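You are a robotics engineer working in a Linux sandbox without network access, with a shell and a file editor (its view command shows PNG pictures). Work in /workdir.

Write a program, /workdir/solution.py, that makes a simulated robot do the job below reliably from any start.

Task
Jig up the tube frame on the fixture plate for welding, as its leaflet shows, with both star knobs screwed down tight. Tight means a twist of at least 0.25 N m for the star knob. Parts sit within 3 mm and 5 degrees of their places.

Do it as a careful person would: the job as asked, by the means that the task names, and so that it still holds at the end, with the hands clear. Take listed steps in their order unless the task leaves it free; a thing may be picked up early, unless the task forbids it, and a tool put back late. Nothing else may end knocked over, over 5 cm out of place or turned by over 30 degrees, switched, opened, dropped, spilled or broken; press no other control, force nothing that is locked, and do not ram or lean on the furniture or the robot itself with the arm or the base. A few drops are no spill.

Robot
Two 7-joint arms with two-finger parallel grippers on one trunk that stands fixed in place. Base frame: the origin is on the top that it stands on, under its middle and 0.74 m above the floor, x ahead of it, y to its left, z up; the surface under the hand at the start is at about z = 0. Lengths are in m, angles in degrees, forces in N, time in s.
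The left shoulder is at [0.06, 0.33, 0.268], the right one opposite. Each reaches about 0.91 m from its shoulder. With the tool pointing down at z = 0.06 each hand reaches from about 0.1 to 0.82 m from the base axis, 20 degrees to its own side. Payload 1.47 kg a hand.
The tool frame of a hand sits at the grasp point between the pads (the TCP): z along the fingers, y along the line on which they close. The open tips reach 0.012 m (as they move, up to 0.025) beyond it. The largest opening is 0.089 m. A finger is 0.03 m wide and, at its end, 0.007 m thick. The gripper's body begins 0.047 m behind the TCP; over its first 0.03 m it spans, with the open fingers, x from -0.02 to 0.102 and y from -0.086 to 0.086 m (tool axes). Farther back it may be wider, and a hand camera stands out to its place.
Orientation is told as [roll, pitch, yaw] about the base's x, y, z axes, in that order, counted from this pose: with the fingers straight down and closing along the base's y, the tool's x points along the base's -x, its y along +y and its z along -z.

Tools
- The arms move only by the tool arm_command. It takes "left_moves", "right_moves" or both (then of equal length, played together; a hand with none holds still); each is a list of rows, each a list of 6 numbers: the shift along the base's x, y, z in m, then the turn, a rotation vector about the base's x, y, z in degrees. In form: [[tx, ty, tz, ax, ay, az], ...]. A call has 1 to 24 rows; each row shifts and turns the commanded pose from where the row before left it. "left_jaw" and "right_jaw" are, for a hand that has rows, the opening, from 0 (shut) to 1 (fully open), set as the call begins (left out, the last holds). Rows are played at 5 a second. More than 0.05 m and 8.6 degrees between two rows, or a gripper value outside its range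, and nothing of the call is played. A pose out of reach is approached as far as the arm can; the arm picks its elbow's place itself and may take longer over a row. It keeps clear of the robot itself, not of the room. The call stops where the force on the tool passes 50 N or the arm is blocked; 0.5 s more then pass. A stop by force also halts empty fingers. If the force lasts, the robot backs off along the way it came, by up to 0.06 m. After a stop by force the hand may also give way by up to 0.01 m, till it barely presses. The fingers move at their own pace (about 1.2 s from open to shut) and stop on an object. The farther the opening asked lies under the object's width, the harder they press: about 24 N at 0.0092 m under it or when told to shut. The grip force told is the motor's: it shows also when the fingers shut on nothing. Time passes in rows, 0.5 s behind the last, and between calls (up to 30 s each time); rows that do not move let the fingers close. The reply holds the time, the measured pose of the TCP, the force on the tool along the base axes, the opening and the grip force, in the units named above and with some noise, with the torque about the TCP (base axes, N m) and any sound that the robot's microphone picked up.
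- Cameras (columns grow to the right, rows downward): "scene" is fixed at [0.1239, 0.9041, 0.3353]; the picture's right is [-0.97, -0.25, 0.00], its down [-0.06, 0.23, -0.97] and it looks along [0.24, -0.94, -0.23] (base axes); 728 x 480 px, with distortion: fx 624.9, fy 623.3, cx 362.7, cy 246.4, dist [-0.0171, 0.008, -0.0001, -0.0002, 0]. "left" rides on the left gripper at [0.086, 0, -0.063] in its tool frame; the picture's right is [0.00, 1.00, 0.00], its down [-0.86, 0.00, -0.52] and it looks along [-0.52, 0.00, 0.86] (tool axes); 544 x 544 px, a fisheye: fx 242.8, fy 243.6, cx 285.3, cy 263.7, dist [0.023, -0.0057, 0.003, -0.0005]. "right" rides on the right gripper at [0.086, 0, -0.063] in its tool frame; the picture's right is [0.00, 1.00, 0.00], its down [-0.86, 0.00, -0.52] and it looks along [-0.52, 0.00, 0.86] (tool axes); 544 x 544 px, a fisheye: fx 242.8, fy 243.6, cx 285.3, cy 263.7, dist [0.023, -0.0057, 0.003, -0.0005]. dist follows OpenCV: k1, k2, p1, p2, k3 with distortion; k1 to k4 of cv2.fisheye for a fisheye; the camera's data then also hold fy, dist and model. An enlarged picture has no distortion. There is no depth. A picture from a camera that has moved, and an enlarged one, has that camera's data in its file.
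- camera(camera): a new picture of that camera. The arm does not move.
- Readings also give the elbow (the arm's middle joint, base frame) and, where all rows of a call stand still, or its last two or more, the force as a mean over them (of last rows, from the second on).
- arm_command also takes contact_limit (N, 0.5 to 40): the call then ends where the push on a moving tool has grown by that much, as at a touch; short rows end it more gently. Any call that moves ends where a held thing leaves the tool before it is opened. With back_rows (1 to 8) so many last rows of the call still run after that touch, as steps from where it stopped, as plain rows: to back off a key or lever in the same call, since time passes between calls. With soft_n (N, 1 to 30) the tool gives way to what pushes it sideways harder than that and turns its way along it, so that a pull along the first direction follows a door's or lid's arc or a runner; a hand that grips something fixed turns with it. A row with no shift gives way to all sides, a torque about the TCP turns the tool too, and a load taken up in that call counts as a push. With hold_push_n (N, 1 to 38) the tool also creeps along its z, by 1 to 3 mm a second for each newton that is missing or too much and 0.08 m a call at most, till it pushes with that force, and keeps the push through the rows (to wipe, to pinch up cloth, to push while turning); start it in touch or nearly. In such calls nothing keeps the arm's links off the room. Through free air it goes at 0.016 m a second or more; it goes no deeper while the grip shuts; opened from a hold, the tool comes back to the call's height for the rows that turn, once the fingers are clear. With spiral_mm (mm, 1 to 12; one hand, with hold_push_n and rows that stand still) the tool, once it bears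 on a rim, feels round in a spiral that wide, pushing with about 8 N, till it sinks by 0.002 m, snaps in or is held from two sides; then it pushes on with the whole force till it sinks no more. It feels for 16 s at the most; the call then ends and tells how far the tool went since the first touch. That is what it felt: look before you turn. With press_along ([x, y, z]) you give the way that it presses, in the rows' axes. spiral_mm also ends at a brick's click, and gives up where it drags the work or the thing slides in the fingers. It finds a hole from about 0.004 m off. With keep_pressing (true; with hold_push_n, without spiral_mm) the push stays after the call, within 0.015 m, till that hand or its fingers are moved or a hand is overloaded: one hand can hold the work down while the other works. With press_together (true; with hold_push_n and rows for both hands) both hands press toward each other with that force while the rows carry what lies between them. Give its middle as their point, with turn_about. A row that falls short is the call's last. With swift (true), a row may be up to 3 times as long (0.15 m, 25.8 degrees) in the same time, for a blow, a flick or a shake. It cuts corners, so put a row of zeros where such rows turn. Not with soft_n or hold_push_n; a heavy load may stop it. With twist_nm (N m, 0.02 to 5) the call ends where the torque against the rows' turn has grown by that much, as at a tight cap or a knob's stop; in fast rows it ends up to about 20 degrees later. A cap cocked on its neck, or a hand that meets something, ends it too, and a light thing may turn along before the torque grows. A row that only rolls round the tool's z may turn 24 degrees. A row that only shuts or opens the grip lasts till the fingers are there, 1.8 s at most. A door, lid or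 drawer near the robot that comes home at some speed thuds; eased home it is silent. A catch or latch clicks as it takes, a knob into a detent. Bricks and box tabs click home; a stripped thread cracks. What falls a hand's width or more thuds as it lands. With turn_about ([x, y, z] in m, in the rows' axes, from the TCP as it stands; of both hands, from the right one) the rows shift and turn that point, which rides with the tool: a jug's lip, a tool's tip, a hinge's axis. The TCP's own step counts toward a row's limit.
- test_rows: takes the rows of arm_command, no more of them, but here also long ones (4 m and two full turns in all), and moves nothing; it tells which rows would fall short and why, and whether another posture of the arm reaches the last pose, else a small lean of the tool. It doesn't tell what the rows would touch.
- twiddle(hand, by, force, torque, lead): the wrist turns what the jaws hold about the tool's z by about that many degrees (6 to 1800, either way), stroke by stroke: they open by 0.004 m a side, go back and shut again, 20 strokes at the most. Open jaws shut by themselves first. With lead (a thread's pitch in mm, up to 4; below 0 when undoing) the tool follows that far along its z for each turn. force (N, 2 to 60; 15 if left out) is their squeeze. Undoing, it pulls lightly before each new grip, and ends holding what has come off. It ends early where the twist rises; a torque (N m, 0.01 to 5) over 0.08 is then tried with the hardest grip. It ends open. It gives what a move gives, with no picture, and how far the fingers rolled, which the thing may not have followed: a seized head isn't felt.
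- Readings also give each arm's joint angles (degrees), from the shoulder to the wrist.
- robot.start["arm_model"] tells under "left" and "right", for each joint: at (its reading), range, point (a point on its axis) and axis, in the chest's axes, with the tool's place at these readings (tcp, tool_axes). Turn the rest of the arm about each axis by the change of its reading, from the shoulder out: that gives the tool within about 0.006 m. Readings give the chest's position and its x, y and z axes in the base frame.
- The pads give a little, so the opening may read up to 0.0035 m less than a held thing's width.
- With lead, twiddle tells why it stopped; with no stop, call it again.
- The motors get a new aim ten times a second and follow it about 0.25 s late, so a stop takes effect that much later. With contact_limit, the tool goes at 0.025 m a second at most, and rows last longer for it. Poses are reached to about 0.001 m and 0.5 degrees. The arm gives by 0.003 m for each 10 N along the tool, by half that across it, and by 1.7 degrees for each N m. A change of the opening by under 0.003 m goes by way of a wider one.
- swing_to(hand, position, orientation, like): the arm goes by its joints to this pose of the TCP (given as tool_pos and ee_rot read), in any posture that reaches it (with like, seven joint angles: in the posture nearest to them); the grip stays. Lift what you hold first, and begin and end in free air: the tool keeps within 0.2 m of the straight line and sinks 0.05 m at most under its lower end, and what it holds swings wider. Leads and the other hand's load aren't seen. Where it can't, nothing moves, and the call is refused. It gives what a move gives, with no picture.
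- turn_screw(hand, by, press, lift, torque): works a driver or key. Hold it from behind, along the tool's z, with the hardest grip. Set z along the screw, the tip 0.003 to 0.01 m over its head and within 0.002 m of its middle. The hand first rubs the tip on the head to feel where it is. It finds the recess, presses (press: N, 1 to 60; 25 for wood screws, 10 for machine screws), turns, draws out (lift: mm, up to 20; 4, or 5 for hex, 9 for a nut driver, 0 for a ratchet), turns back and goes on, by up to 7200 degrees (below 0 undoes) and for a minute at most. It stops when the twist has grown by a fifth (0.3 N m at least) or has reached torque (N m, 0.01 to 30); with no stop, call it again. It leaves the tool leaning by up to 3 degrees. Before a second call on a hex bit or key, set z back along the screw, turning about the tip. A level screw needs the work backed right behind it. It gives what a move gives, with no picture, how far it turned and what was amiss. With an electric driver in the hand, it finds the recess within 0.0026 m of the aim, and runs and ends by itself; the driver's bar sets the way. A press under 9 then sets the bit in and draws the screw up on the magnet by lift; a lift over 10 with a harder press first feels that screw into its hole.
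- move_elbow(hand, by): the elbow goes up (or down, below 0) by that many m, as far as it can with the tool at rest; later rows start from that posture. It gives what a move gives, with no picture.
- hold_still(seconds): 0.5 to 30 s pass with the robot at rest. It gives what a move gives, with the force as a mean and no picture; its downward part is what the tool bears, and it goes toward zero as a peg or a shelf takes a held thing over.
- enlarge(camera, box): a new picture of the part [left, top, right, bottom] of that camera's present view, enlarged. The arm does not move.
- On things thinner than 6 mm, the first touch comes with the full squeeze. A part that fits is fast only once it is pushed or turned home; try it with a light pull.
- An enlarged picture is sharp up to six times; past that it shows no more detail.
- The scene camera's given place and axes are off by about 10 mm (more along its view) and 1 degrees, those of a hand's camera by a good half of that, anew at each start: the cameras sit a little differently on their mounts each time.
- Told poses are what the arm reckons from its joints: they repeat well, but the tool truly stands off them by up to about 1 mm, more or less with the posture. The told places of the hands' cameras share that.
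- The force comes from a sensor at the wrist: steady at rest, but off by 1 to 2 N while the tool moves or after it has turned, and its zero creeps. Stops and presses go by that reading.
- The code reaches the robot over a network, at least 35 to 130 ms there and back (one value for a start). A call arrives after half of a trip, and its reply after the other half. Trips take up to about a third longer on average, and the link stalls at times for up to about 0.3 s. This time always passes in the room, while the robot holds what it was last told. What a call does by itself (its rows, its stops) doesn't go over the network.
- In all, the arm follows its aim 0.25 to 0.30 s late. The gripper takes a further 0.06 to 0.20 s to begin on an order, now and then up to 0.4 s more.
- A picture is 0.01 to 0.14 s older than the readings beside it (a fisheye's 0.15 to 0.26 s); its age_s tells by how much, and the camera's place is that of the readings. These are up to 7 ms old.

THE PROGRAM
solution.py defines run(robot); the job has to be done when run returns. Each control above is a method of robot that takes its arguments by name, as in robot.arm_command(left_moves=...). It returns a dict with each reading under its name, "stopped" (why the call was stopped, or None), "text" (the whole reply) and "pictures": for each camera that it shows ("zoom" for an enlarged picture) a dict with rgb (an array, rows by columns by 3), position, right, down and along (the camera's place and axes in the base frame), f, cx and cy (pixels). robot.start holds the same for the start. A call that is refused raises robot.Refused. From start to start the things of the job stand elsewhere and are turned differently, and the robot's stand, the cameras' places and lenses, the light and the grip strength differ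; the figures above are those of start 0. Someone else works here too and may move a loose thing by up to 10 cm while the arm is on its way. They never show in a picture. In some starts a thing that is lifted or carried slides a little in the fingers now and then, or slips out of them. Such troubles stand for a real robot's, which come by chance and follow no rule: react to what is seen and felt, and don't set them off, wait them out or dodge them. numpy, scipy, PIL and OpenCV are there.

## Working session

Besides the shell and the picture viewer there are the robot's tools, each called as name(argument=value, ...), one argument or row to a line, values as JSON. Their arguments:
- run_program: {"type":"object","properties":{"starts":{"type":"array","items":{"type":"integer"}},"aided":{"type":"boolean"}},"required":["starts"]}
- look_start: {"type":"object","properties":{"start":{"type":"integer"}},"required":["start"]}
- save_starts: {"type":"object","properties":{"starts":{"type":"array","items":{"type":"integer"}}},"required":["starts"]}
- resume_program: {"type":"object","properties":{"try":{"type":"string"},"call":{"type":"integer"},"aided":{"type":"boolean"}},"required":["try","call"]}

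Start 0 reads:
t: 0.0
left_tool_pos: [0.3645, 0.1428, 0.3621]
left_ee_rot: [0.1, 0.0, 0.0]
left_contact_force: [0.0, 0.0, 0.0]
left_moment: [0.0, 0.0, 0.0]
left_opening: 0.0887
left_finger_force: 0.1
left_joint angles: [53.3, -24.2, -16.7, 117.3, -6.8, 86.1, -141.6]
left_elbow: [0.0281, 0.398, 0.5559]
right_tool_pos: [0.4115, -0.2117, 0.2904]
right_ee_rot: [0.0, 0.0, 0.1]
right_contact_force: [0.0, 0.0, 0.0]
right_moment: [0.0, 0.0, 0.0]
right_opening: 0.0887
right_finger_force: 0.0
right_joint angles: [78.8, -34.2, -47.4, 126.2, -24.9, 79.6, -138.4]
right_elbow: [0.0721, -0.4701, 0.53]
chest position: [-0.0002, -0.0001, 0.268]
chest axes: [[1.0, 0.0004, 0.0], [-0.0004, 1.0, 0.0], [0.0, 0.0, 1.0]]
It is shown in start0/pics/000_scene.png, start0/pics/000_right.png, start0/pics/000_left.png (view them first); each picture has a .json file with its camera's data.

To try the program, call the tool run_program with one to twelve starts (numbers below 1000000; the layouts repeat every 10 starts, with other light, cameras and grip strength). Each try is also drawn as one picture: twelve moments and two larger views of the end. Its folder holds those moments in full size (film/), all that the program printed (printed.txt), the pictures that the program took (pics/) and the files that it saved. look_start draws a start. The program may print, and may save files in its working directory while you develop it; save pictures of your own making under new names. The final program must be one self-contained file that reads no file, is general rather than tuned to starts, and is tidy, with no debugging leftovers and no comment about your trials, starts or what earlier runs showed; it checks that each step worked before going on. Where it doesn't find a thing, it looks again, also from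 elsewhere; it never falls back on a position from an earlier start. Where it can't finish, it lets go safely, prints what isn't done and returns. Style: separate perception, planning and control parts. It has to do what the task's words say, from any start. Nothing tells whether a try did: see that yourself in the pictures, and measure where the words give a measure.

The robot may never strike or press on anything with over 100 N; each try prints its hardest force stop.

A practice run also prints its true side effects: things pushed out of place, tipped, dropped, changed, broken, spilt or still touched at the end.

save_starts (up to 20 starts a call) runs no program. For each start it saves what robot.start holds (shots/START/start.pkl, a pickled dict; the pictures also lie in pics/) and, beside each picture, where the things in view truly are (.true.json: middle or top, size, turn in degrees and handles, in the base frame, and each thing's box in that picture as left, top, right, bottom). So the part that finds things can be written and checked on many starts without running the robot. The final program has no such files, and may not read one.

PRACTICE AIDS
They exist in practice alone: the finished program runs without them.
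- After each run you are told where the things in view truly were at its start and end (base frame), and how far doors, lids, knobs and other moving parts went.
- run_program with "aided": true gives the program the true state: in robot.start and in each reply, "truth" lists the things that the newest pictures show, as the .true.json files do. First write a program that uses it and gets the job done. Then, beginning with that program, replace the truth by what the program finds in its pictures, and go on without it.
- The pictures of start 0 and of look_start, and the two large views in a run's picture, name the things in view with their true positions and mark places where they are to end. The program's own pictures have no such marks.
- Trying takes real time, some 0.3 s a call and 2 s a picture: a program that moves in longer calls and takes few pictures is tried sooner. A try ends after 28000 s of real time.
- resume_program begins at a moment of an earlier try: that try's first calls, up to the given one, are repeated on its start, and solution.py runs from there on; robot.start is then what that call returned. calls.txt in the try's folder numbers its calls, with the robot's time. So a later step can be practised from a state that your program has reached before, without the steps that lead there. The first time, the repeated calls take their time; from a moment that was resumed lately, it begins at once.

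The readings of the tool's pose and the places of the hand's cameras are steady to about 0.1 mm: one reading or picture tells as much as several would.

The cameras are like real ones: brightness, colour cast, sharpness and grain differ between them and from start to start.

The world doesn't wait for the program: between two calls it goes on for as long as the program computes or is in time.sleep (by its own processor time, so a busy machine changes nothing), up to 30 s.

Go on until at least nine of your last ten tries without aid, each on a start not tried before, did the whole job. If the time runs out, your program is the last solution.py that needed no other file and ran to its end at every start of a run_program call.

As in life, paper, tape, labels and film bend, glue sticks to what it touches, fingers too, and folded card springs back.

```bash
cd /workdir; ls -laR . | head -50; cat start0/pics/*.json; nproc; free -g; python3 -c "import cv2, scipy, numpy; print(cv2.__version__, scipy.__version__, numpy.__version__)"
```

```text
.:
total 16
drwxr-xr-x  4 agent agent 4096 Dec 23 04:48 .
drwxr-xr-x 22 root  root  4096 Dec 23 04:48 ..
drwxr-xr-x  2 agent agent 4096 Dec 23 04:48 pics
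drwxr-xr-x  3 agent agent 4096 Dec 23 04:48 start0

./pics:
total 8
drwxr-xr-x 2 agent agent 4096 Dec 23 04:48 .
drwxr-xr-x 4 agent agent 4096 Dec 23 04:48 ..

./start0:
total 12
drwxr-xr-x 3 agent agent 4096 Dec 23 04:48 .
drwxr-xr-x 4 agent agent 4096 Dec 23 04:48 ..
drwxr-xr-x 2 agent agent 4096 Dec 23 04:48 pics

./start0/pics:
total 1296
drwxr-xr-x 2 agent agent   4096 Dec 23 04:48 .
drwxr-xr-x 3 agent agent   4096 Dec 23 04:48 ..
-rw-r--r-- 1 agent agent    269 Jan  1  1970 000_left.json
-rw-r--r-- 1 agent agent 400281 Jan  1  1970 000_left.png
-rw-r--r-- 1 agent agent    268 Jan  1  1970 000_right.json
-rw-r--r-- 1 agent agent 405181 Jan  1  1970 000_right.png
-rw-r--r-- 1 agent agent    277 Jan  1  1970 000_scene.json
-rw-r--r-- 1 agent agent 499681 Jan  1  1970 000_scene.png
{"position": [0.2786, 0.1438, 0.4265], "right": [0.0004, 1.0, 0.0014], "down": [0.8558, -0.0012, 0.5172], "along": [0.5172, 0.001, -0.8558], "f": 242.8, "cx": 285.3, "cy": 263.7, "fy": 243.6, "dist": [0.023, -0.0057, 0.003, -0.0005], "model": "fisheye", "age_s": 0.189}{"position": [0.3257, -0.2121, 0.3537], "right": [-0.0008, 1.0, 0.0], "down": [0.8555, 0.0005, 0.5178], "along": [0.5178, 0.0004, -0.8555], "f": 242.8, "cx": 285.3, "cy": 263.7, "fy": 243.6, "dist": [0.023, -0.0057, 0.003, -0.0005], "model": "fisheye", "age_s": 0.179}{"position": [0.1239, 0.9041, 0.3353], "right": [-0.9687, -0.2483, 0.0], "down": [-0.058, 0.2262, -0.9724], "along": [0.2414, -0.9419, -0.2335], "f": 624.9, "cx": 362.7, "cy": 246.4, "fy": 623.3, "dist": [-0.0171, 0.008, -0.0001, -0.0002, 0], "model": "radial", "age_s": 0.133}2
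               total        used        free      shared  buff/cache   available
Mem:               3           0           3           0           0           3
Swap:              0           0           0
4.12.0 1.16.1 2.3.5
```

View /workdir/start0/pics/000_scene.png

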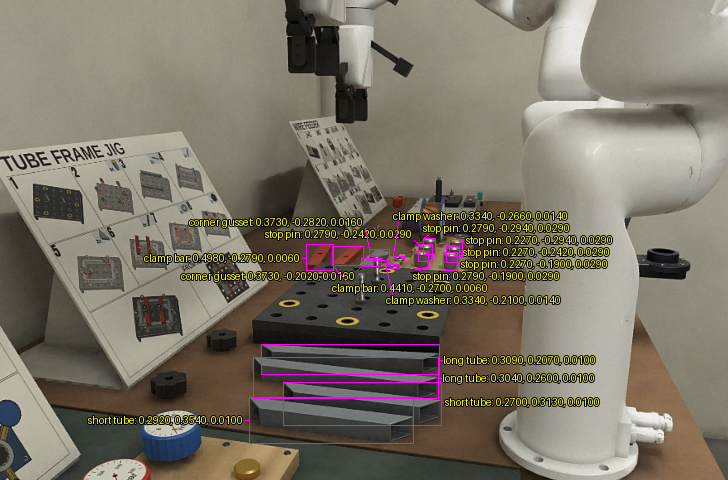

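View /workdir/start0/pics/000_right.png

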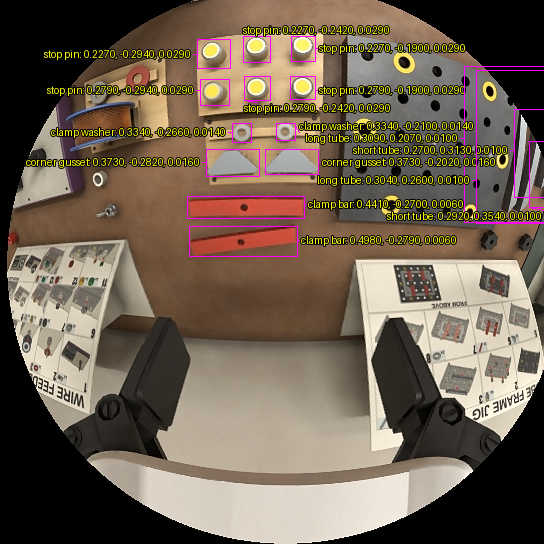

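View /workdir/start0/pics/000_left.png

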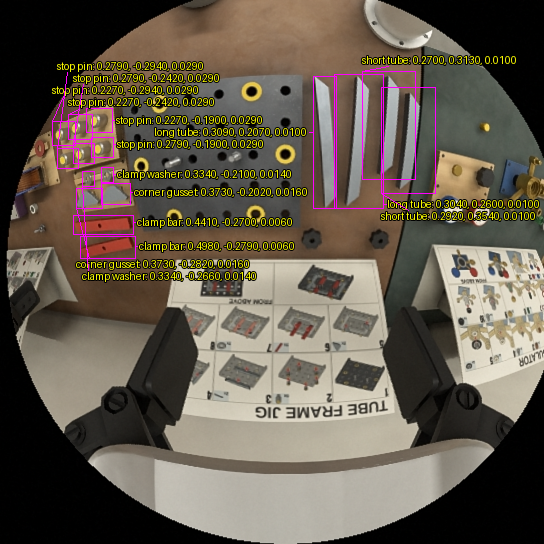

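save_starts(
  starts=[0,1,2,3,4,5,6,7,8,9],
)

```text
shots/0: start.pkl, pics/000_scene.true.json, pics/000_right.true.json, pics/000_left.true.json
shots/1: start.pkl, pics/000_scene.true.json, pics/000_right.true.json, pics/000_left.true.json
shots/2: start.pkl, pics/000_scene.true.json, pics/000_right.true.json, pics/000_left.true.json
shots/3: start.pkl, pics/000_scene.true.json, pics/000_right.true.json, pics/000_left.true.json
shots/4: start.pkl, pics/000_scene.true.json, pics/000_right.true.json, pics/000_left.true.json
shots/5: start.pkl, pics/000_scene.true.json, pics/000_right.true.json, pics/000_left.true.json
shots/6: start.pkl, pics/000_scene.true.json, pics/000_right.true.json, pics/000_left.true.json
shots/7: start.pkl, pics/000_scene.true.json, pics/000_right.true.json, pics/000_left.true.json
shots/8: start.pkl, pics/000_scene.true.json, pics/000_right.true.json, pics/000_left.true.json
shots/9: start.pkl, pics/000_scene.true.json, pics/000_right.true.json, pics/000_left.true.json
```

look_start(
  start=1,
)

```text
t: 0.0
left_tool_pos: [0.362, 0.1487, 0.3523]
left_ee_rot: [0.0, 0.1, 0.0]
left_contact_force: [0.0, 0.0, 0.0]
left_moment: [0.0, 0.0, 0.0]
left_opening: 0.0888
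left_finger_force: 0.1
left_joint angles: [61.3, -26.8, -23.1, 119.7, -10.2, 85.4, -138.6]
left_elbow: [0.0351, 0.4179, 0.5509]
right_tool_pos: [0.411, -0.2117, 0.308]
right_ee_rot: [-0.1, 0.1, 0.1]
right_contact_force: [0.0, 0.0, 0.0]
right_moment: [0.0, 0.0, 0.0]
right_opening: 0.0888
right_finger_force: 0.0
right_joint angles: [79.2, -34.2, -46.5, 123.5, -24.3, 82.5, -138.4]
right_elbow: [0.0721, -0.4701, 0.5311]
chest position: [-0.0, -0.0, 0.2681]
chest axes: [[1.0, 0.0004, 0.0], [-0.0004, 1.0, 0.0], [0.0, 0.0, 1.0]]
pictures: runs/002_start1/pics/000_scene.png, runs/002_start1/pics/000_right.png, runs/002_start1/pics/000_left.png
```

```bash
cd /workdir; ls -R shots/0 runs; for f in shots/0/pics/*.true.json; do echo $f; cat $f; echo; done; python3 -c "
import pickle
d=pickle.load(open('shots/0/start.pkl','rb'))
for k,v in d.items():
    if k=='pictures':
        for c,p in v.items(): print(c,{a:(b if a!='rgb' else b.shape) for a,b in p.items()})
    else: print(k,v)
"
```

```text
runs:
002_start1

runs/002_start1:
pics

runs/002_start1/pics:
000_left.json
000_left.png
000_right.json
000_right.png
000_scene.json
000_scene.png

shots/0:
pics
start.pkl

shots/0/pics:
000_left.json
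000_left.png
000_left.true.json
000_right.json
000_right.png
000_right.true.json
000_scene.json
000_scene.png
000_scene.true.json
shots/0/pics/000_left.true.json
{"time_s": 0.0, "things": [{"name": "stop pin", "centre": [0.227, -0.19, 0.029], "size": [0.025, 0.025, 0.045], "yaw": -90.0, "tilt": 0, "foot_top_z": [0.006, 0.051], "box": [86, 108, 112, 132]}, {"name": "stop pin", "centre": [0.227, -0.242, 0.029], "size": [0.025, 0.025, 0.045], "yaw": -90.0, "tilt": 0, "foot_top_z": [0.006, 0.051], "box": [68, 114, 92, 139]}, {"name": "stop pin", "centre": [0.227, -0.294, 0.029], "size": [0.025, 0.025, 0.045], "yaw": -90.0, "tilt": 0, "foot_top_z": [0.006, 0.051], "box": [52, 121, 75, 145]}, {"name": "stop pin", "centre": [0.279, -0.19, 0.029], "size": [0.025, 0.025, 0.045], "yaw": -90.0, "tilt": 0, "foot_top_z": [0.006, 0.051], "box": [91, 137, 113, 157]}, {"name": "stop pin", "centre": [0.279, -0.242, 0.029], "size": [0.025, 0.025, 0.045], "yaw": -90.0, "tilt": 0, "foot_top_z": [0.006, 0.051], "box": [73, 143, 94, 163]}, {"name": "stop pin", "centre": [0.279, -0.294, 0.029], "size": [0.025, 0.025, 0.045], "yaw": -90.0, "tilt": 0, "foot_top_z": [0.006, 0.051], "box": [57, 148, 78, 168]}, {"name": "long tube", "centre": [0.309, 0.207, 0.01], "size": [0.223, 0.02, 0.02], "yaw": 7.0, "tilt": 0, "foot_top_z": [0.0, 0.02], "box": [313, 76, 336, 208]}, {"name": "short tube", "centre": [0.27, 0.313, 0.01], "size": [0.173, 0.02, 0.02], "yaw": 0.0, "tilt": 0, "foot_top_z": [0.0, 0.02], "box": [362, 71, 415, 179]}, {"name": "corner gusset", "centre": [0.373, -0.202, 0.016], "size": [0.072, 0.032, 0.008], "yaw": -90.0, "tilt": 0, "foot_top_z": [0.012, 0.02], "box": [101, 183, 130, 204]}, {"name": "clamp bar", "centre": [0.441, -0.27, 0.006], "size": [0.025, 0.172, 0.012], "yaw": -1.0,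 "tilt": 0, "foot_top_z": [0.0, 0.012], "box": [73, 215, 133, 234]}, {"name": "clamp washer", "centre": [0.334, -0.21, 0.014], "size": [0.024, 0.024, 0.004], "yaw": -90.0, "tilt": 0, "foot_top_z": [0.012, 0.016], "box": [101, 167, 113, 182]}, {"name": "long tube", "centre": [0.304, 0.26, 0.01], "size": [0.223, 0.02, 0.02], "yaw": -1.0, "tilt": 0, "foot_top_z": [0.0, 0.02], "box": [334, 74, 383, 208]}, {"name": "short tube", "centre": [0.292, 0.354, 0.01], "size": [0.173, 0.02, 0.02], "yaw": 0.0, "tilt": 0, "foot_top_z": [0.0, 0.02], "box": [381, 87, 435, 193]}, {"name": "corner gusset", "centre": [0.373, -0.282, 0.016], "size": [0.072, 0.032, 0.008], "yaw": -90.0, "tilt": 0, "foot_top_z": [0.012, 0.02], "box": [76, 188, 102, 208]}, {"name": "clamp bar", "centre": [0.498, -0.279, 0.006], "size": [0.025, 0.172, 0.012], "yaw": 8.0, "tilt": 0, "foot_top_z": [0.0, 0.012], "box": [80, 236, 135, 258]}, {"name": "clamp washer", "centre": [0.334, -0.266, 0.014], "size": [0.024, 0.024, 0.004], "yaw": -92.0, "tilt": 0, "foot_top_z": [0.012, 0.016], "box": [82, 171, 94, 186]}]}
shots/0/pics/000_right.true.json
{"time_s": 0.0, "things": [{"name": "stop pin", "centre": [0.227, -0.19, 0.029], "size": [0.025, 0.025, 0.045], "yaw": -90.0, "tilt": 0, "foot_top_z": [0.006, 0.051], "box": [291, 36, 315, 61]}, {"name": "stop pin", "centre": [0.227, -0.242, 0.029], "size": [0.025, 0.025, 0.045], "yaw": -90.0, "tilt": 0, "foot_top_z": [0.006, 0.051], "box": [243, 36, 270, 62]}, {"name": "stop pin", "centre": [0.227, -0.294, 0.029], "size": [0.025, 0.025, 0.045], "yaw": -90.0, "tilt": 0, "foot_top_z": [0.006, 0.051], "box": [197, 39, 230, 68]}, {"name": "stop pin", "centre": [0.279, -0.19, 0.029], "size": [0.025, 0.025, 0.045], "yaw": -90.0, "tilt": 0, "foot_top_z": [0.006, 0.051], "box": [290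, 76, 315, 99]}, {"name": "stop pin", "centre": [0.279, -0.242, 0.029], "size": [0.025, 0.025, 0.045], "yaw": -90.0, "tilt": 0, "foot_top_z": [0.006, 0.051], "box": [244, 76, 270, 100]}, {"name": "stop pin", "centre": [0.279, -0.294, 0.029], "size": [0.025, 0.025, 0.045], "yaw": -90.0, "tilt": 0, "foot_top_z": [0.006, 0.051], "box": [200, 79, 229, 105]}, {"name": "long tube", "centre": [0.309, 0.207, 0.01], "size": [0.223, 0.02, 0.02], "yaw": 7.0, "tilt": 0, "foot_top_z": [0.0, 0.02], "box": [464, 66, 554, 222]}, {"name": "short tube", "centre": [0.27, 0.313, 0.01], "size": [0.173, 0.02, 0.02], "yaw": 0.0, "tilt": 0, "foot_top_z": [0.0, 0.02], "box": [514, 109, 563, 197]}, {"name": "corner gusset", "centre": [0.373, -0.202, 0.016], "size": [0.072, 0.032, 0.008], "yaw": -90.0, "tilt": 0, "foot_top_z": [0.012, 0.02], "box": [265, 149, 318, 174]}, {"name": "clamp bar", "centre": [0.441, -0.27, 0.006], "size": [0.025, 0.172, 0.012], "yaw": -1.0, "tilt": 0, "foot_top_z": [0.0, 0.012], "box": [187, 196, 304, 218]}, {"name": "clamp washer", "centre": [0.334, -0.21, 0.014], "size": [0.024, 0.024, 0.004], "yaw": -90.0, "tilt": 0, "foot_top_z": [0.012, 0.016], "box": [276, 123, 295, 140]}, {"name": "long tube", "centre": [0.304, 0.26, 0.01], "size": [0.223, 0.02, 0.02], "yaw": -1.0, "tilt": 0, "foot_top_z": [0.0, 0.02], "box": [476, 70, 566, 223]}, {"name": "short tube", "centre": [0.292, 0.354, 0.01], "size": [0.173, 0.02, 0.02], "yaw": 0.0, "tilt": 0, "foot_top_z": [0.0, 0.02], "box": [529, 141, 564, 207]}, {"name": "corner gusset", "centre": [0.373, -0.282, 0.016], "size": [0.072, 0.032, 0.008], "yaw": -90.0, "tilt": 0, "foot_top_z": [0.012, 0.02], "box": [206, 149, 259, 176]}, {"name": "clamp bar", "centre": [0.498, -0.279, 0.006], "size": [0.025, 0.172, 0.012], "yaw": 8.0, "tilt":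 0, "foot_top_z": [0.0, 0.012], "box": [189, 226, 297, 256]}, {"name": "clamp washer", "centre": [0.334, -0.266, 0.014], "size": [0.024, 0.024, 0.004], "yaw": -92.0, "tilt": 0, "foot_top_z": [0.012, 0.016], "box": [232, 123, 251, 142]}]}
shots/0/pics/000_scene.true.json
{"time_s": 0.0, "things": [{"name": "stop pin", "centre": [0.227, -0.19, 0.029], "size": [0.025, 0.025, 0.045], "yaw": -90.0, "tilt": 0, "foot_top_z": [0.006, 0.051], "box": [443, 252, 457, 270]}, {"name": "stop pin", "centre": [0.227, -0.242, 0.029], "size": [0.025, 0.025, 0.045], "yaw": -90.0, "tilt": 0, "foot_top_z": [0.006, 0.051], "box": [446, 246, 459, 262]}, {"name": "stop pin", "centre": [0.227, -0.294, 0.029], "size": [0.025, 0.025, 0.045], "yaw": -90.0, "tilt": 0, "foot_top_z": [0.006, 0.051], "box": [449, 239, 462, 256]}, {"name": "stop pin", "centre": [0.279, -0.19, 0.029], "size": [0.025, 0.025, 0.045], "yaw": -90.0, "tilt": 0, "foot_top_z": [0.006, 0.051], "box": [413, 251, 428, 268]}, {"name": "stop pin", "centre": [0.279, -0.242, 0.029], "size": [0.025, 0.025, 0.045], "yaw": -90.0, "tilt": 0, "foot_top_z": [0.006, 0.051], "box": [418, 244, 432, 261]}, {"name": "stop pin", "centre": [0.279, -0.294, 0.029], "size": [0.025, 0.025, 0.045], "yaw": -90.0, "tilt": 0, "foot_top_z": [0.006, 0.051], "box": [423, 238, 435, 254]}, {"name": "long tube", "centre": [0.309, 0.207, 0.01], "size": [0.223, 0.02, 0.02], "yaw": 7.0, "tilt": 0, "foot_top_z": [0.0, 0.02], "box": [261, 344, 439, 374]}, {"name": "short tube", "centre": [0.27, 0.313, 0.01], "size": [0.173, 0.02, 0.02], "yaw": 0.0, "tilt": 0, "foot_top_z": [0.0, 0.02], "box": [283, 382, 441, 425]}, {"name": "corner gusset", "centre": [0.373, -0.202, 0.016], "size": [0.072, 0.032, 0.008], "yaw": -90.0, "tilt": 0, "foot_top_z": [0.012, 0.02], "box": [361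, 258, 381, 266]}, {"name": "clamp bar", "centre": [0.441, -0.27, 0.006], "size": [0.025, 0.172, 0.012], "yaw": -1.0, "tilt": 0, "foot_top_z": [0.0, 0.012], "box": [332, 246, 363, 265]}, {"name": "clamp washer", "centre": [0.334, -0.21, 0.014], "size": [0.024, 0.024, 0.004], "yaw": -90.0, "tilt": 0, "foot_top_z": [0.012, 0.016], "box": [386, 264, 399, 268]}, {"name": "long tube", "centre": [0.304, 0.26, 0.01], "size": [0.223, 0.02, 0.02], "yaw": -1.0, "tilt": 0, "foot_top_z": [0.0, 0.02], "box": [253, 357, 438, 398]}, {"name": "short tube", "centre": [0.292, 0.354, 0.01], "size": [0.173, 0.02, 0.02], "yaw": 0.0, "tilt": 0, "foot_top_z": [0.0, 0.02], "box": [249, 397, 413, 443]}, {"name": "corner gusset", "centre": [0.373, -0.282, 0.016], "size": [0.072, 0.032, 0.008], "yaw": -90.0, "tilt": 0, "foot_top_z": [0.012, 0.02], "box": [369, 249, 389, 260]}, {"name": "clamp bar", "centre": [0.498, -0.279, 0.006], "size": [0.025, 0.172, 0.012], "yaw": 8.0, "tilt": 0, "foot_top_z": [0.0, 0.012], "box": [306, 244, 333, 270]}, {"name": "clamp washer", "centre": [0.334, -0.266, 0.014], "size": [0.024, 0.024, 0.004], "yaw": -92.0, "tilt": 0, "foot_top_z": [0.012, 0.016], "box": [393, 256, 404, 261]}]}
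stopped None
text t: 0.0
left_tool_pos: [0.3645, 0.1428, 0.3621]
left_ee_rot: [0.1, 0.0, 0.0]
left_contact_force: [0.0, 0.0, 0.0]
left_moment: [0.0, 0.0, 0.0]
left_opening: 0.0887
left_finger_force: 0.1
left_joint angles: [53.3, -24.2, -16.7, 117.3, -6.8, 86.1, -141.6]
left_elbow: [0.0281, 0.398, 0.5559]
right_tool_pos: [0.4115, -0.2117, 0.2904]
right_ee_rot: [0.0, 0.0, 0.1]
right_contact_force: [0.0, 0.0, 0.0]
right_moment: [0.0, 0.0, 0.0]
right_opening: 0.0887
right_finger_force: 0.0
right_joint angles: [78.8, -34.2, -47.4, 126.2, -24.9, 79.6, -138.4]
right_elbow: [0.0721, -0.4701, 0.53]
chest position: [-0.0002, -0.0001, 0.268]
chest axes: [[1.0, 0.0004, 0.0], [-0.0004, 1.0, 0.0], [0.0, 0.0, 1.0]]
t 0.0
left_tool_pos [0.3645, 0.1428, 0.3621]
left_ee_rot [0.1, 0.0, 0.0]
left_contact_force [0.0, 0.0, 0.0]
left_moment [0.0, 0.0, 0.0]
left_opening 0.0887
left_finger_force 0.1
left_joint angles [53.3, -24.2, -16.7, 117.3, -6.8, 86.1, -141.6]
left_elbow [0.0281, 0.398, 0.5559]
right_tool_pos [0.4115, -0.2117, 0.2904]
right_ee_rot [0.0, 0.0, 0.1]
right_contact_force [0.0, 0.0, 0.0]
right_moment [0.0, 0.0, 0.0]
right_opening 0.0887
right_finger_force 0.0
right_joint angles [78.8, -34.2, -47.4, 126.2, -24.9, 79.6, -138.4]
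right_elbow [0.0721, -0.4701, 0.53]
chest position [-0.0002, -0.0001, 0.268]
chest axes [[1.0, 0.0004, 0.0], [-0.0004, 1.0, 0.0], [0.0, 0.0, 1.0]]
scene {'position': array([0.1239, 0.9041, 0.3353]), 'right': array([-0.9687, -0.2483,  0.    ]), 'down': array([-0.058 ,  0.2262, -0.9724]), 'along': array([ 0.2414, -0.9419, -0.2335]), 'f': 624.9, 'cx': 362.7, 'cy': 246.4, 'fy': 623.3, 'dist': array([-0.0171,  0.008 , -0.0001, -0.0002,  0.    ]), 'model': 'radial', 'age_s': 0.133, 'rgb': (480, 728, 3)}
right {'position': array([ 0.3257, -0.2121,  0.3537]), 'right': array([-8.e-04,  1.e+00,  0.e+00]), 'down': array([8.555e-01, 5.000e-04, 5.178e-01]), 'along': array([ 5.178e-01,  4.000e-04, -8.555e-01]), 'f': 242.8, 'cx': 285.3, 'cy': 263.7, 'fy': 243.6, 'dist': array([ 0.023 , -0.0057,  0.003 , -0.0005]), 'model': 'fisheye', 'age_s': 0.179, 'rgb': (544, 544, 3)}
left {'position': array([0.2786, 0.1438, 0.4265]), 'right': array([4.0e-04, 1.0e+00, 1.4e-03]), 'down': array([ 0.8558, -0.0012,  0.5172]), 'along': array([ 0.5172,  0.001 , -0.8558]), 'f': 242.8, 'cx': 285.3, 'cy': 263.7, 'fy': 243.6, 'dist': array([ 0.023 , -0.0057,  0.003 , -0.0005]), 'model': 'fisheye', 'age_s': 0.189, 'rgb': (544, 544, 3)}
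arm_model {'left': {'at': [53.28, -24.16, -16.68, 117.26, -6.78, 86.08, -141.58], 'range': [[-175.0, 175.0], [-116.0, 118.0], [-175.0, 175.0], [-3.0, 181.0], [-175.0, 175.0], [-95.0, 178.0], [-175.0, 175.0]], 'point': [[0.06, 0.33, 0.0], [0.06, 0.33, 0.0], [-0.0117, 0.4261, 0.2674], [0.0278, 0.3983, 0.288], [0.3052, 0.1897, 0.341], [0.3052, 0.1897, 0.341], [0.3647, 0.1425, 0.2439]], 'axis': [[0.0, 0.0, -1.0], [0.8015, 0.598, 0.0], [0.2447, -0.328, -0.9124], [0.6112, 0.7827, -0.1174], [-0.7812, 0.6204, 0.0694], [0.622, 0.7831, 0.0004], [0.0006, -0.0009, 1.0]], 'slides': [False, False, False, False, False, False, False], 'tcp': [0.3646, 0.1426, 0.0941], 'tool_axes': [[-1.0, 0.0007, 0.0006], [0.0007, 1.0, 0.0009], [-0.0006, 0.0009, -1.0]]}, 'right': {'at': [78.8, -34.21, -47.4, 126.2, -24.91, 79.57, -138.4], 'range': [[-175.0, 175.0], [-116.0, 118.0], [-175.0, 175.0], [-3.0, 181.0], [-175.0, 175.0], [-95.0, 178.0], [-175.0, 175.0]], 'point': [[0.06, -0.33, 0.0], [0.06, -0.33, 0.0], [0.028, -0.4916, 0.2423], [0.0716, -0.4703, 0.2623], [0.3545, -0.2624, 0.2694], [0.3545, -0.2624, 0.2694], [0.4113, -0.2119, 0.1723]], 'axis': [[0.0, 0.0, 1.0], [-0.9809, 0.1943, 0.0], [-0.1092, -0.5515, 0.827], [-0.5457, 0.7287, 0.4138], [0.735, 0.6534, -0.1813], [-0.6645, 0.7473, -0.0003], [0.0, -0.0005, -1.0]], 'slides': [False, False, False, False, False, False, False], 'tcp': [0.4113, -0.212, 0.0225], 'tool_axes': [[-1.0, -0.0007, 0.0], [-0.0007, 1.0, -0.0005], [0.0, -0.0005, -1.0]]}}
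```

View /workdir/runs/002_start1/pics/000_scene.png

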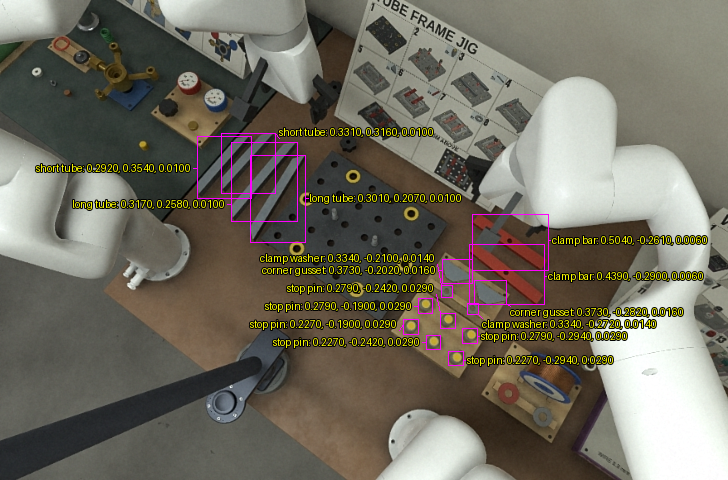

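```bash
cd /workdir; mkdir -p dev; cat > dev/sheet.py <<'E'
import pickle, numpy as np, cv2
for cam in ['scene','left','right']:
    ims=[]
    for s in range(10):
        d=pickle.load(open(f'shots/{s}/start.pkl','rb'))
        p=d['pictures'][cam]
        im=p['rgb'][:,:,::-1].copy()
        if cam=='scene':
            print(s,im.shape,p['position'],p['along'],p['f'],p['model'], d['left_tool_pos'],d['right_tool_pos'],d['chest position'])
            im=cv2.resize(im,(600,400))
        else: 
            print(s,cam,im.shape,p['f'],p['model'],p['cx'],p['cy'],p['dist'])
            im=cv2.resize(im,(480,480))
        cv2.putText(im,str(s),(10,30),0,1,(0,255,255),2)
        ims.append(im)
    n=3 if cam=='scene' else 4
    while len(ims)%n: ims.append(ims[0]*0)
    cv2.imwrite(f'dev/sheet_{cam}.png',np.vstack([np.hstack(ims[i:i+n]) for i in range(0,len(ims),n)]))
E
python3 dev/sheet.py
python3 - <<'E'
import json
for s in range(10):
    seen={}
    for c in ['scene','left','right']:
        for t in json.load(open(f'/workdir/shots/{s}/pics/000_{c}.true.json'))['things']:
            seen[(t['name'],tuple(t['centre']))]=t
    print(s)
    for k in sorted(seen): print('  ',k,seen[k]['yaw'],seen[k]['size'], seen[k]['tilt'])
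E
```

```text
0 (480, 728, 3) [0.1239 0.9041 0.3353] [ 0.2414 -0.9419 -0.2335] 624.9 radial [0.3645, 0.1428, 0.3621] [0.4115, -0.2117, 0.2904] [-0.0002, -0.0001, 0.268]
1 (480, 728, 3) [ 0.0567 -0.2049  1.0246] [ 0.2343  0.163  -0.9584] 495.8 radial [0.362, 0.1487, 0.3523] [0.411, -0.2117, 0.308] [-0.0, -0.0, 0.2681]
2 (480, 728, 3) [0.1265 0.7381 0.6847] [ 0.1642 -0.7399 -0.6523] 523.7 radial [0.3698, 0.1295, 0.3201] [0.3505, -0.175, 0.3742] [0.0, 0.0002, 0.2682]
3 (480, 728, 3) [-0.0381 -0.7387  0.6572] [ 0.4561  0.636  -0.6225] 640.8 radial [0.3661, 0.1383, 0.3654] [0.3688, -0.1325, 0.3047] [-0.0001, -0.0, 0.268]
4 (480, 728, 3) [-0.0597 -0.4683  0.8727] [ 0.3966  0.4915 -0.7753] 575.9 radial [0.3646, 0.1421, 0.3251] [0.4107, -0.2135, 0.2923] [0.0001, 0.0, 0.268]
5 (480, 728, 3) [0.0595 0.8902 0.6369] [ 0.1648 -0.7849 -0.5974] 529.5 radial [0.3338, 0.2041, 0.3755] [0.382, -0.0855, 0.3064] [-0.0001, 0.0001, 0.268]
6 (480, 728, 3) [0.062  0.7542 0.6507] [ 0.3522 -0.7156 -0.6032] 565.9 radial [0.3746, 0.1135, 0.3675] [0.3559, -0.1645, 0.3417] [0.0, 0.0, 0.2681]
7 (480, 728, 3) [-0.0291 -0.7491  0.6519] [ 0.4524  0.6617 -0.5978] 640.8 radial [0.3736, 0.1178, 0.3728] [0.3661, -0.1386, 0.3473] [-0.0001, 0.0002, 0.268]
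8 (480, 728, 3) [0.0647 0.7696 0.6691] [ 0.3237 -0.7186 -0.6155] 530.0 radial [0.4271, 0.18, 0.3084] [0.409, -0.2181, 0.3233] [0.0001, 0.0001, 0.268]
9 (480, 728, 3) [0.0827 0.7649 0.6553] [ 0.3167 -0.7224 -0.6147] 543.8 radial [0.3723, 0.1203, 0.3061] [0.3526, -0.1701, 0.3725] [-0.0001, 0.0002, 0.268]
0 left (544, 544, 3) 242.8 fisheye 285.3 263.7 [ 0.023  -0.0057  0.003  -0.0005]
1 left (544, 544, 3) 242.8 fisheye 285.3 263.7 [ 0.023  -0.0057  0.003  -0.0005]
2 left (544, 544, 3) 242.8 fisheye 285.3 263.7 [ 0.023  -0.0057  0.003  -0.0005]
3 left (544, 544, 3) 242.8 fisheye 285.3 263.7 [ 0.023  -0.0057  0.003  -0.0005]
4 left (544, 544, 3) 242.8 fisheye 285.3 263.7 [ 0.023  -0.0057  0.003  -0.0005]
5 left (544, 544, 3) 242.8 fisheye 285.3 263.7 [ 0.023  -0.0057  0.003  -0.0005]
6 left (544, 544, 3) 242.8 fisheye 285.3 263.7 [ 0.023  -0.0057  0.003  -0.0005]
7 left (544, 544, 3) 242.8 fisheye 285.3 263.7 [ 0.023  -0.0057  0.003  -0.0005]
8 left (544, 544, 3) 242.8 fisheye 285.3 263.7 [ 0.023  -0.0057  0.003  -0.0005]
9 left (544, 544, 3) 242.8 fisheye 285.3 263.7 [ 0.023  -0.0057  0.003  -0.0005]
0 right (544, 544, 3) 242.8 fisheye 285.3 263.7 [ 0.023  -0.0057  0.003  -0.0005]
1 right (544, 544, 3) 242.8 fisheye 285.3 263.7 [ 0.023  -0.0057  0.003  -0.0005]
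2 right (544, 544, 3) 242.8 fisheye 285.3 263.7 [ 0.023  -0.0057  0.003  -0.0005]
3 right (544, 544, 3) 242.8 fisheye 285.3 263.7 [ 0.023  -0.0057  0.003  -0.0005]
4 right (544, 544, 3) 242.8 fisheye 285.3 263.7 [ 0.023  -0.0057  0.003  -0.0005]
5 right (544, 544, 3) 242.8 fisheye 285.3 263.7 [ 0.023  -0.0057  0.003  -0.0005]
6 right (544, 544, 3) 242.8 fisheye 285.3 263.7 [ 0.023  -0.0057  0.003  -0.0005]
7 right (544, 544, 3) 242.8 fisheye 285.3 263.7 [ 0.023  -0.0057  0.003  -0.0005]
8 right (544, 544, 3) 242.8 fisheye 285.3 263.7 [ 0.023  -0.0057  0.003  -0.0005]
9 right (544, 544, 3) 242.8 fisheye 285.3 263.7 [ 0.023  -0.0057  0.003  -0.0005]
0
   ('clamp bar', (0.441, -0.27, 0.006)) -1.0 [0.025, 0.172, 0.012] 0
   ('clamp bar', (0.498, -0.279, 0.006)) 8.0 [0.025, 0.172, 0.012] 0
   ('clamp washer', (0.334, -0.266, 0.014)) -92.0 [0.024, 0.024, 0.004] 0
   ('clamp washer', (0.334, -0.21, 0.014)) -90.0 [0.024, 0.024, 0.004] 0
   ('corner gusset', (0.373, -0.282, 0.016)) -90.0 [0.072, 0.032, 0.008] 0
   ('corner gusset', (0.373, -0.202, 0.016)) -90.0 [0.072, 0.032, 0.008] 0
   ('long tube', (0.304, 0.26, 0.01)) -1.0 [0.223, 0.02, 0.02] 0
   ('long tube', (0.309, 0.207, 0.01)) 7.0 [0.223, 0.02, 0.02] 0
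   ('short tube', (0.27, 0.313, 0.01)) 0.0 [0.173, 0.02, 0.02] 0
   ('short tube', (0.292, 0.354, 0.01)) 0.0 [0.173, 0.02, 0.02] 0
   ('stop pin', (0.227, -0.294, 0.029)) -90.0 [0.025, 0.025, 0.045] 0
   ('stop pin', (0.227, -0.242, 0.029)) -90.0 [0.025, 0.025, 0.045] 0
   ('stop pin', (0.227, -0.19, 0.029)) -90.0 [0.025, 0.025, 0.045] 0
   ('stop pin', (0.279, -0.294, 0.029)) -90.0 [0.025, 0.025, 0.045] 0
   ('stop pin', (0.279, -0.242, 0.029)) -90.0 [0.025, 0.025, 0.045] 0
   ('stop pin', (0.279, -0.19, 0.029)) -90.0 [0.025, 0.025, 0.045] 0
1
   ('clamp bar', (0.439, -0.29, 0.006)) -6.0 [0.025, 0.172, 0.012] 0
   ('clamp bar', (0.504, -0.261, 0.006)) -3.0 [0.025, 0.172, 0.012] 0
   ('clamp washer', (0.334, -0.272, 0.014)) -90.0 [0.024, 0.024, 0.004] 0
   ('clamp washer', (0.334, -0.21, 0.014)) -90.0 [0.024, 0.024, 0.004] 0
   ('corner gusset', (0.373, -0.282, 0.016)) -90.0 [0.072, 0.032, 0.008] 0
   ('corner gusset', (0.373, -0.202, 0.016)) -90.0 [0.072, 0.032, 0.008] 0
   ('long tube', (0.301, 0.207, 0.01)) 8.0 [0.223, 0.02, 0.02] 0
   ('long tube', (0.317, 0.258, 0.01)) 0.0 [0.223, 0.02, 0.02] 0
   ('short tube', (0.292, 0.354, 0.01)) 0.0 [0.173, 0.02, 0.02] 0
   ('short tube', (0.331, 0.316, 0.01)) -2.0 [0.173, 0.02, 0.02] 0
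   ('stop pin', (0.227, -0.294, 0.029)) -90.0 [0.025, 0.025, 0.045] 0
   ('stop pin', (0.227, -0.242, 0.029)) -90.0 [0.025, 0.025, 0.045] 0
   ('stop pin', (0.227, -0.19, 0.029)) -90.0 [0.025, 0.025, 0.045] 0
   ('stop pin', (0.279, -0.294, 0.029)) -90.0 [0.025, 0.025, 0.045] 0
   ('stop pin', (0.279, -0.242, 0.029)) -90.0 [0.025, 0.025, 0.045] 0
   ('stop pin', (0.279, -0.19, 0.029)) -90.0 [0.025, 0.025, 0.045] 0
2
   ('clamp bar', (0.445, -0.294, 0.006)) 0.0 [0.025, 0.172, 0.012] 0
   ('clamp bar', (0.498, -0.249, 0.006)) -6.0 [0.025, 0.172, 0.012] 0
   ('clamp washer', (0.334, -0.272, 0.014)) -90.0 [0.024, 0.024, 0.004] 0
   ('clamp washer', (0.334, -0.21, 0.014)) -90.0 [0.024, 0.024, 0.004] 0
   ('corner gusset', (0.373, -0.282, 0.016)) -90.0 [0.072, 0.032, 0.008] 0
   ('corner gusset', (0.373, -0.202, 0.016)) -90.0 [0.072, 0.032, 0.008] 0
   ('long tube', (0.285, 0.214, 0.01)) -5.0 [0.223, 0.02, 0.02] 0
   ('long tube', (0.319, 0.263, 0.01)) -2.0 [0.223, 0.02, 0.02] 0
   ('short tube', (0.248, 0.311, 0.01)) 4.0 [0.173, 0.02, 0.02] 0
   ('short tube', (0.269, 0.357, 0.01)) 1.0 [0.173, 0.02, 0.02] 0
   ('stop pin', (0.227, -0.294, 0.029)) -90.0 [0.025, 0.025, 0.045] 0
   ('stop pin', (0.227, -0.242, 0.029)) -90.0 [0.025, 0.025, 0.045] 0
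   ('stop pin', (0.227, -0.19, 0.029)) -90.0 [0.025, 0.025, 0.045] 0
   ('stop pin', (0.279, -0.294, 0.029)) -90.0 [0.025, 0.025, 0.045] 0
   ('stop pin', (0.279, -0.242, 0.029)) -90.0 [0.025, 0.025, 0.045] 0
   ('stop pin', (0.279, -0.19, 0.029)) -90.0 [0.025, 0.025, 0.045] 0
3
   ('clamp bar', (0.44, -0.288, 0.006)) 2.0 [0.025, 0.172, 0.012] 0
   ('clamp bar', (0.495, -0.274, 0.006)) -7.0 [0.025, 0.172, 0.012] 0
   ('clamp washer', (0.334, -0.272, 0.014)) -90.0 [0.024, 0.024, 0.004] 0
   ('clamp washer', (0.334, -0.21, 0.014)) -90.0 [0.024, 0.024, 0.004] 0
   ('corner gusset', (0.373, -0.282, 0.016)) -90.0 [0.072, 0.032, 0.008] 0
   ('corner gusset', (0.373, -0.202, 0.016)) -90.0 [0.072, 0.032, 0.008] 0
   ('long tube', (0.323, 0.236, 0.01)) 0.0 [0.223, 0.02, 0.02] 0
   ('long tube', (0.329, 0.193, 0.01)) 0.0 [0.223, 0.02, 0.02] 0
   ('short tube', (0.258, 0.366, 0.01)) 0.0 [0.173, 0.02, 0.02] 0
   ('short tube', (0.341, 0.31, 0.01)) 3.0 [0.173, 0.02, 0.02] 0
   ('stop pin', (0.227, -0.294, 0.029)) -90.0 [0.025, 0.025, 0.045] 0
   ('stop pin', (0.227, -0.242, 0.029)) -90.0 [0.025, 0.025, 0.045] 0
   ('stop pin', (0.227, -0.19, 0.029)) -90.0 [0.025, 0.025, 0.045] 0
   ('stop pin', (0.279, -0.294, 0.029)) -90.0 [0.025, 0.025, 0.045] 0
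   ('stop pin', (0.279, -0.242, 0.029)) -90.0 [0.025, 0.025, 0.045] 0
   ('stop pin', (0.279, -0.19, 0.029)) -90.0 [0.025, 0.025, 0.045] 0
4
   ('clamp bar', (0.442, -0.257, 0.006)) 0.0 [0.025, 0.172, 0.012] 0
   ('clamp bar', (0.494, -0.233, 0.006)) -2.0 [0.025, 0.172, 0.012] 0
   ('clamp washer', (0.334, -0.272, 0.014)) -90.0 [0.024, 0.024, 0.004] 0
   ('clamp washer', (0.334, -0.21, 0.014)) -90.0 [0.024, 0.024, 0.004] 0
   ('corner gusset', (0.373, -0.282, 0.016)) -90.0 [0.072, 0.032, 0.008] 0
   ('corner gusset', (0.373, -0.202, 0.016)) -90.0 [0.072, 0.032, 0.008] 0
   ('long tube', (0.312, 0.261, 0.01)) 1.0 [0.223, 0.02, 0.02] 0
   ('long tube', (0.334, 0.208, 0.01)) 6.0 [0.223, 0.02, 0.02] 0
   ('short tube', (0.302, 0.359, 0.01)) -4.0 [0.173, 0.02, 0.02] 0
   ('short tube', (0.352, 0.312, 0.01)) -1.0 [0.173, 0.02, 0.02] 0
   ('stop pin', (0.227, -0.294, 0.029)) -90.0 [0.025, 0.025, 0.045] 0
   ('stop pin', (0.227, -0.242, 0.029)) -90.0 [0.025, 0.025, 0.045] 0
   ('stop pin', (0.227, -0.19, 0.029)) -90.0 [0.025, 0.025, 0.045] 0
   ('stop pin', (0.279, -0.294, 0.029)) -90.0 [0.025, 0.025, 0.045] 0
   ('stop pin', (0.279, -0.242, 0.029)) -90.0 [0.025, 0.025, 0.045] 0
   ('stop pin', (0.279, -0.19, 0.029)) -90.0 [0.025, 0.025, 0.045] 0
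5
   ('clamp bar', (0.45, -0.2, 0.006)) -2.0 [0.025, 0.172, 0.012] 0
   ('clamp bar', (0.509, -0.119, 0.006)) 0.0 [0.025, 0.172, 0.012] 0
   ('clamp washer', (0.334, -0.172, 0.014)) -90.0 [0.024, 0.024, 0.004] 0
   ('clamp washer', (0.334, -0.11, 0.014)) -90.0 [0.024, 0.024, 0.004] 0
   ('corner gusset', (0.373, -0.182, 0.016)) -90.0 [0.072, 0.032, 0.008] 0
   ('corner gusset', (0.373, -0.102, 0.016)) -90.0 [0.072, 0.032, 0.008] 0
   ('long tube', (0.295, 0.309, 0.01)) 0.0 [0.223, 0.02, 0.02] 0
   ('long tube', (0.317, 0.358, 0.01)) 0.0 [0.223, 0.02, 0.02] 0
   ('short tube', (0.165, 0.463, 0.01)) -2.0 [0.173, 0.02, 0.02] 0
   ('short tube', (0.307, 0.401, 0.01)) -1.0 [0.173, 0.02, 0.02] 0
   ('stop pin', (0.227, -0.194, 0.029)) -90.0 [0.025, 0.025, 0.045] 0
   ('stop pin', (0.227, -0.142, 0.029)) -90.0 [0.025, 0.025, 0.045] 0
   ('stop pin', (0.227, -0.09, 0.029)) -90.0 [0.025, 0.025, 0.045] 0
   ('stop pin', (0.279, -0.194, 0.029)) -90.0 [0.025, 0.025, 0.045] 0
   ('stop pin', (0.279, -0.142, 0.029)) -90.0 [0.025, 0.025, 0.045] 0
   ('stop pin', (0.279, -0.09, 0.029)) -90.0 [0.025, 0.025, 0.045] 0
6
   ('clamp bar', (0.44, -0.27, 0.006)) 2.0 [0.025, 0.172, 0.012] 0
   ('clamp bar', (0.503, -0.29, 0.006)) 1.0 [0.025, 0.172, 0.012] 0
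   ('clamp washer', (0.334, -0.272, 0.014)) -90.0 [0.024, 0.024, 0.004] 0
   ('clamp washer', (0.334, -0.21, 0.014)) -90.0 [0.024, 0.024, 0.004] 0
   ('corner gusset', (0.373, -0.282, 0.016)) -90.0 [0.072, 0.032, 0.008] 0
   ('corner gusset', (0.373, -0.202, 0.016)) -90.0 [0.072, 0.032, 0.008] 0
   ('long tube', (0.274, 0.213, 0.01)) -3.0 [0.223, 0.02, 0.02] 0
   ('long tube', (0.317, 0.258, 0.01)) 0.0 [0.223, 0.02, 0.02] 0
   ('short tube', (0.317, 0.309, 0.01)) 3.0 [0.173, 0.02, 0.02] 0
   ('short tube', (0.32, 0.349, 0.01)) 0.0 [0.173, 0.02, 0.02] 0
   ('stop pin', (0.227, -0.294, 0.029)) -90.0 [0.025, 0.025, 0.045] 0
   ('stop pin', (0.227, -0.242, 0.029)) -90.0 [0.025, 0.025, 0.045] 0
   ('stop pin', (0.227, -0.19, 0.029)) -90.0 [0.025, 0.025, 0.045] 0
   ('stop pin', (0.279, -0.294, 0.029)) -90.0 [0.025, 0.025, 0.045] 0
   ('stop pin', (0.279, -0.242, 0.029)) -90.0 [0.025, 0.025, 0.045] 0
   ('stop pin', (0.279, -0.19, 0.029)) -90.0 [0.025, 0.025, 0.045] 0
7
   ('clamp bar', (0.444, -0.257, 0.006)) 1.0 [0.025, 0.172, 0.012] 0
   ('clamp bar', (0.505, -0.294, 0.006)) 0.0 [0.025, 0.172, 0.012] 0
   ('clamp washer', (0.334, -0.272, 0.014)) -90.0 [0.024, 0.024, 0.004] 0
   ('clamp washer', (0.334, -0.21, 0.014)) -90.0 [0.024, 0.024, 0.004] 0
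   ('corner gusset', (0.373, -0.282, 0.016)) -90.0 [0.072, 0.032, 0.008] 0
   ('corner gusset', (0.373, -0.202, 0.016)) -90.0 [0.072, 0.032, 0.008] 0
   ('long tube', (0.191, 0.193, 0.01)) 0.0 [0.223, 0.02, 0.02] 0
   ('long tube', (0.282, 0.258, 0.01)) -4.0 [0.223, 0.02, 0.02] 0
   ('short tube', (0.246, 0.31, 0.01)) -5.0 [0.173, 0.02, 0.02] 0
   ('short tube', (0.306, 0.359, 0.01)) -1.0 [0.173, 0.02, 0.02] 0
   ('stop pin', (0.227, -0.294, 0.029)) -90.0 [0.025, 0.025, 0.045] 0
   ('stop pin', (0.227, -0.242, 0.029)) -90.0 [0.025, 0.025, 0.045] 0
   ('stop pin', (0.227, -0.19, 0.029)) -90.0 [0.025, 0.025, 0.045] 0
   ('stop pin', (0.279, -0.294, 0.029)) -90.0 [0.025, 0.025, 0.045] 0
   ('stop pin', (0.279, -0.242, 0.029)) -90.0 [0.025, 0.025, 0.045] 0
   ('stop pin', (0.279, -0.19, 0.029)) -90.0 [0.025, 0.025, 0.045] 0
8
   ('clamp bar', (0.445, -0.26, 0.006)) -3.0 [0.025, 0.172, 0.012] 0
   ('clamp bar', (0.498, -0.252, 0.006)) 6.0 [0.025, 0.172, 0.012] 0
   ('clamp washer', (0.334, -0.272, 0.014)) -90.0 [0.024, 0.024, 0.004] 0
   ('clamp washer', (0.334, -0.21, 0.014)) -90.0 [0.024, 0.024, 0.004] 0
   ('corner gusset', (0.373, -0.282, 0.016)) -90.0 [0.072, 0.032, 0.008] 0
   ('corner gusset', (0.373, -0.202, 0.016)) -90.0 [0.072, 0.032, 0.008] 0
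   ('long tube', (0.292, 0.212, 0.01)) -3.0 [0.223, 0.02, 0.02] 0
   ('long tube', (0.317, 0.258, 0.01)) 0.0 [0.223, 0.02, 0.02] 0
   ('short tube', (0.264, 0.301, 0.01)) -4.0 [0.173, 0.02, 0.02] 0
   ('short tube', (0.268, 0.359, 0.01)) 3.0 [0.173, 0.02, 0.02] 0
   ('stop pin', (0.227, -0.294, 0.029)) -90.0 [0.025, 0.025, 0.045] 0
   ('stop pin', (0.227, -0.242, 0.029)) -90.0 [0.025, 0.025, 0.045] 0
   ('stop pin', (0.227, -0.19, 0.029)) -90.0 [0.025, 0.025, 0.045] 0
   ('stop pin', (0.279, -0.294, 0.029)) -90.0 [0.025, 0.025, 0.045] 0
   ('stop pin', (0.279, -0.242, 0.029)) -90.0 [0.025, 0.025, 0.045] 0
   ('stop pin', (0.279, -0.19, 0.029)) -90.0 [0.025, 0.025, 0.045] 0
9
   ('clamp bar', (0.445, -0.222, 0.006)) 3.0 [0.025, 0.172, 0.012] 0
   ('clamp bar', (0.501, -0.21, 0.006)) 5.0 [0.025, 0.172, 0.012] 0
   ('clamp washer', (0.334, -0.272, 0.014)) -90.0 [0.024, 0.024, 0.004] 0
   ('clamp washer', (0.334, -0.21, 0.014)) -90.0 [0.024, 0.024, 0.004] 0
   ('corner gusset', (0.373, -0.282, 0.016)) -90.0 [0.072, 0.032, 0.008] 0
   ('corner gusset', (0.373, -0.202, 0.016)) -90.0 [0.072, 0.032, 0.008] 0
   ('long tube', (0.3, 0.259, 0.01)) -1.0 [0.223, 0.02, 0.02] 0
   ('long tube', (0.311, 0.214, 0.01)) 2.0 [0.223, 0.02, 0.02] 0
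   ('short tube', (0.214, 0.306, 0.01)) 1.0 [0.173, 0.02, 0.02] 0
   ('short tube', (0.292, 0.359, 0.01)) -2.0 [0.173, 0.02, 0.02] 0
   ('stop pin', (0.227, -0.294, 0.029)) -90.0 [0.025, 0.025, 0.045] 0
   ('stop pin', (0.227, -0.242, 0.029)) -90.0 [0.025, 0.025, 0.045] 0
   ('stop pin', (0.227, -0.19, 0.029)) -90.0 [0.025, 0.025, 0.045] 0
   ('stop pin', (0.279, -0.294, 0.029)) -90.0 [0.025, 0.025, 0.045] 0
   ('stop pin', (0.279, -0.242, 0.029)) -90.0 [0.025, 0.025, 0.045] 0
   ('stop pin', (0.279, -0.19, 0.029)) -90.0 [0.025, 0.025, 0.045] 0
```

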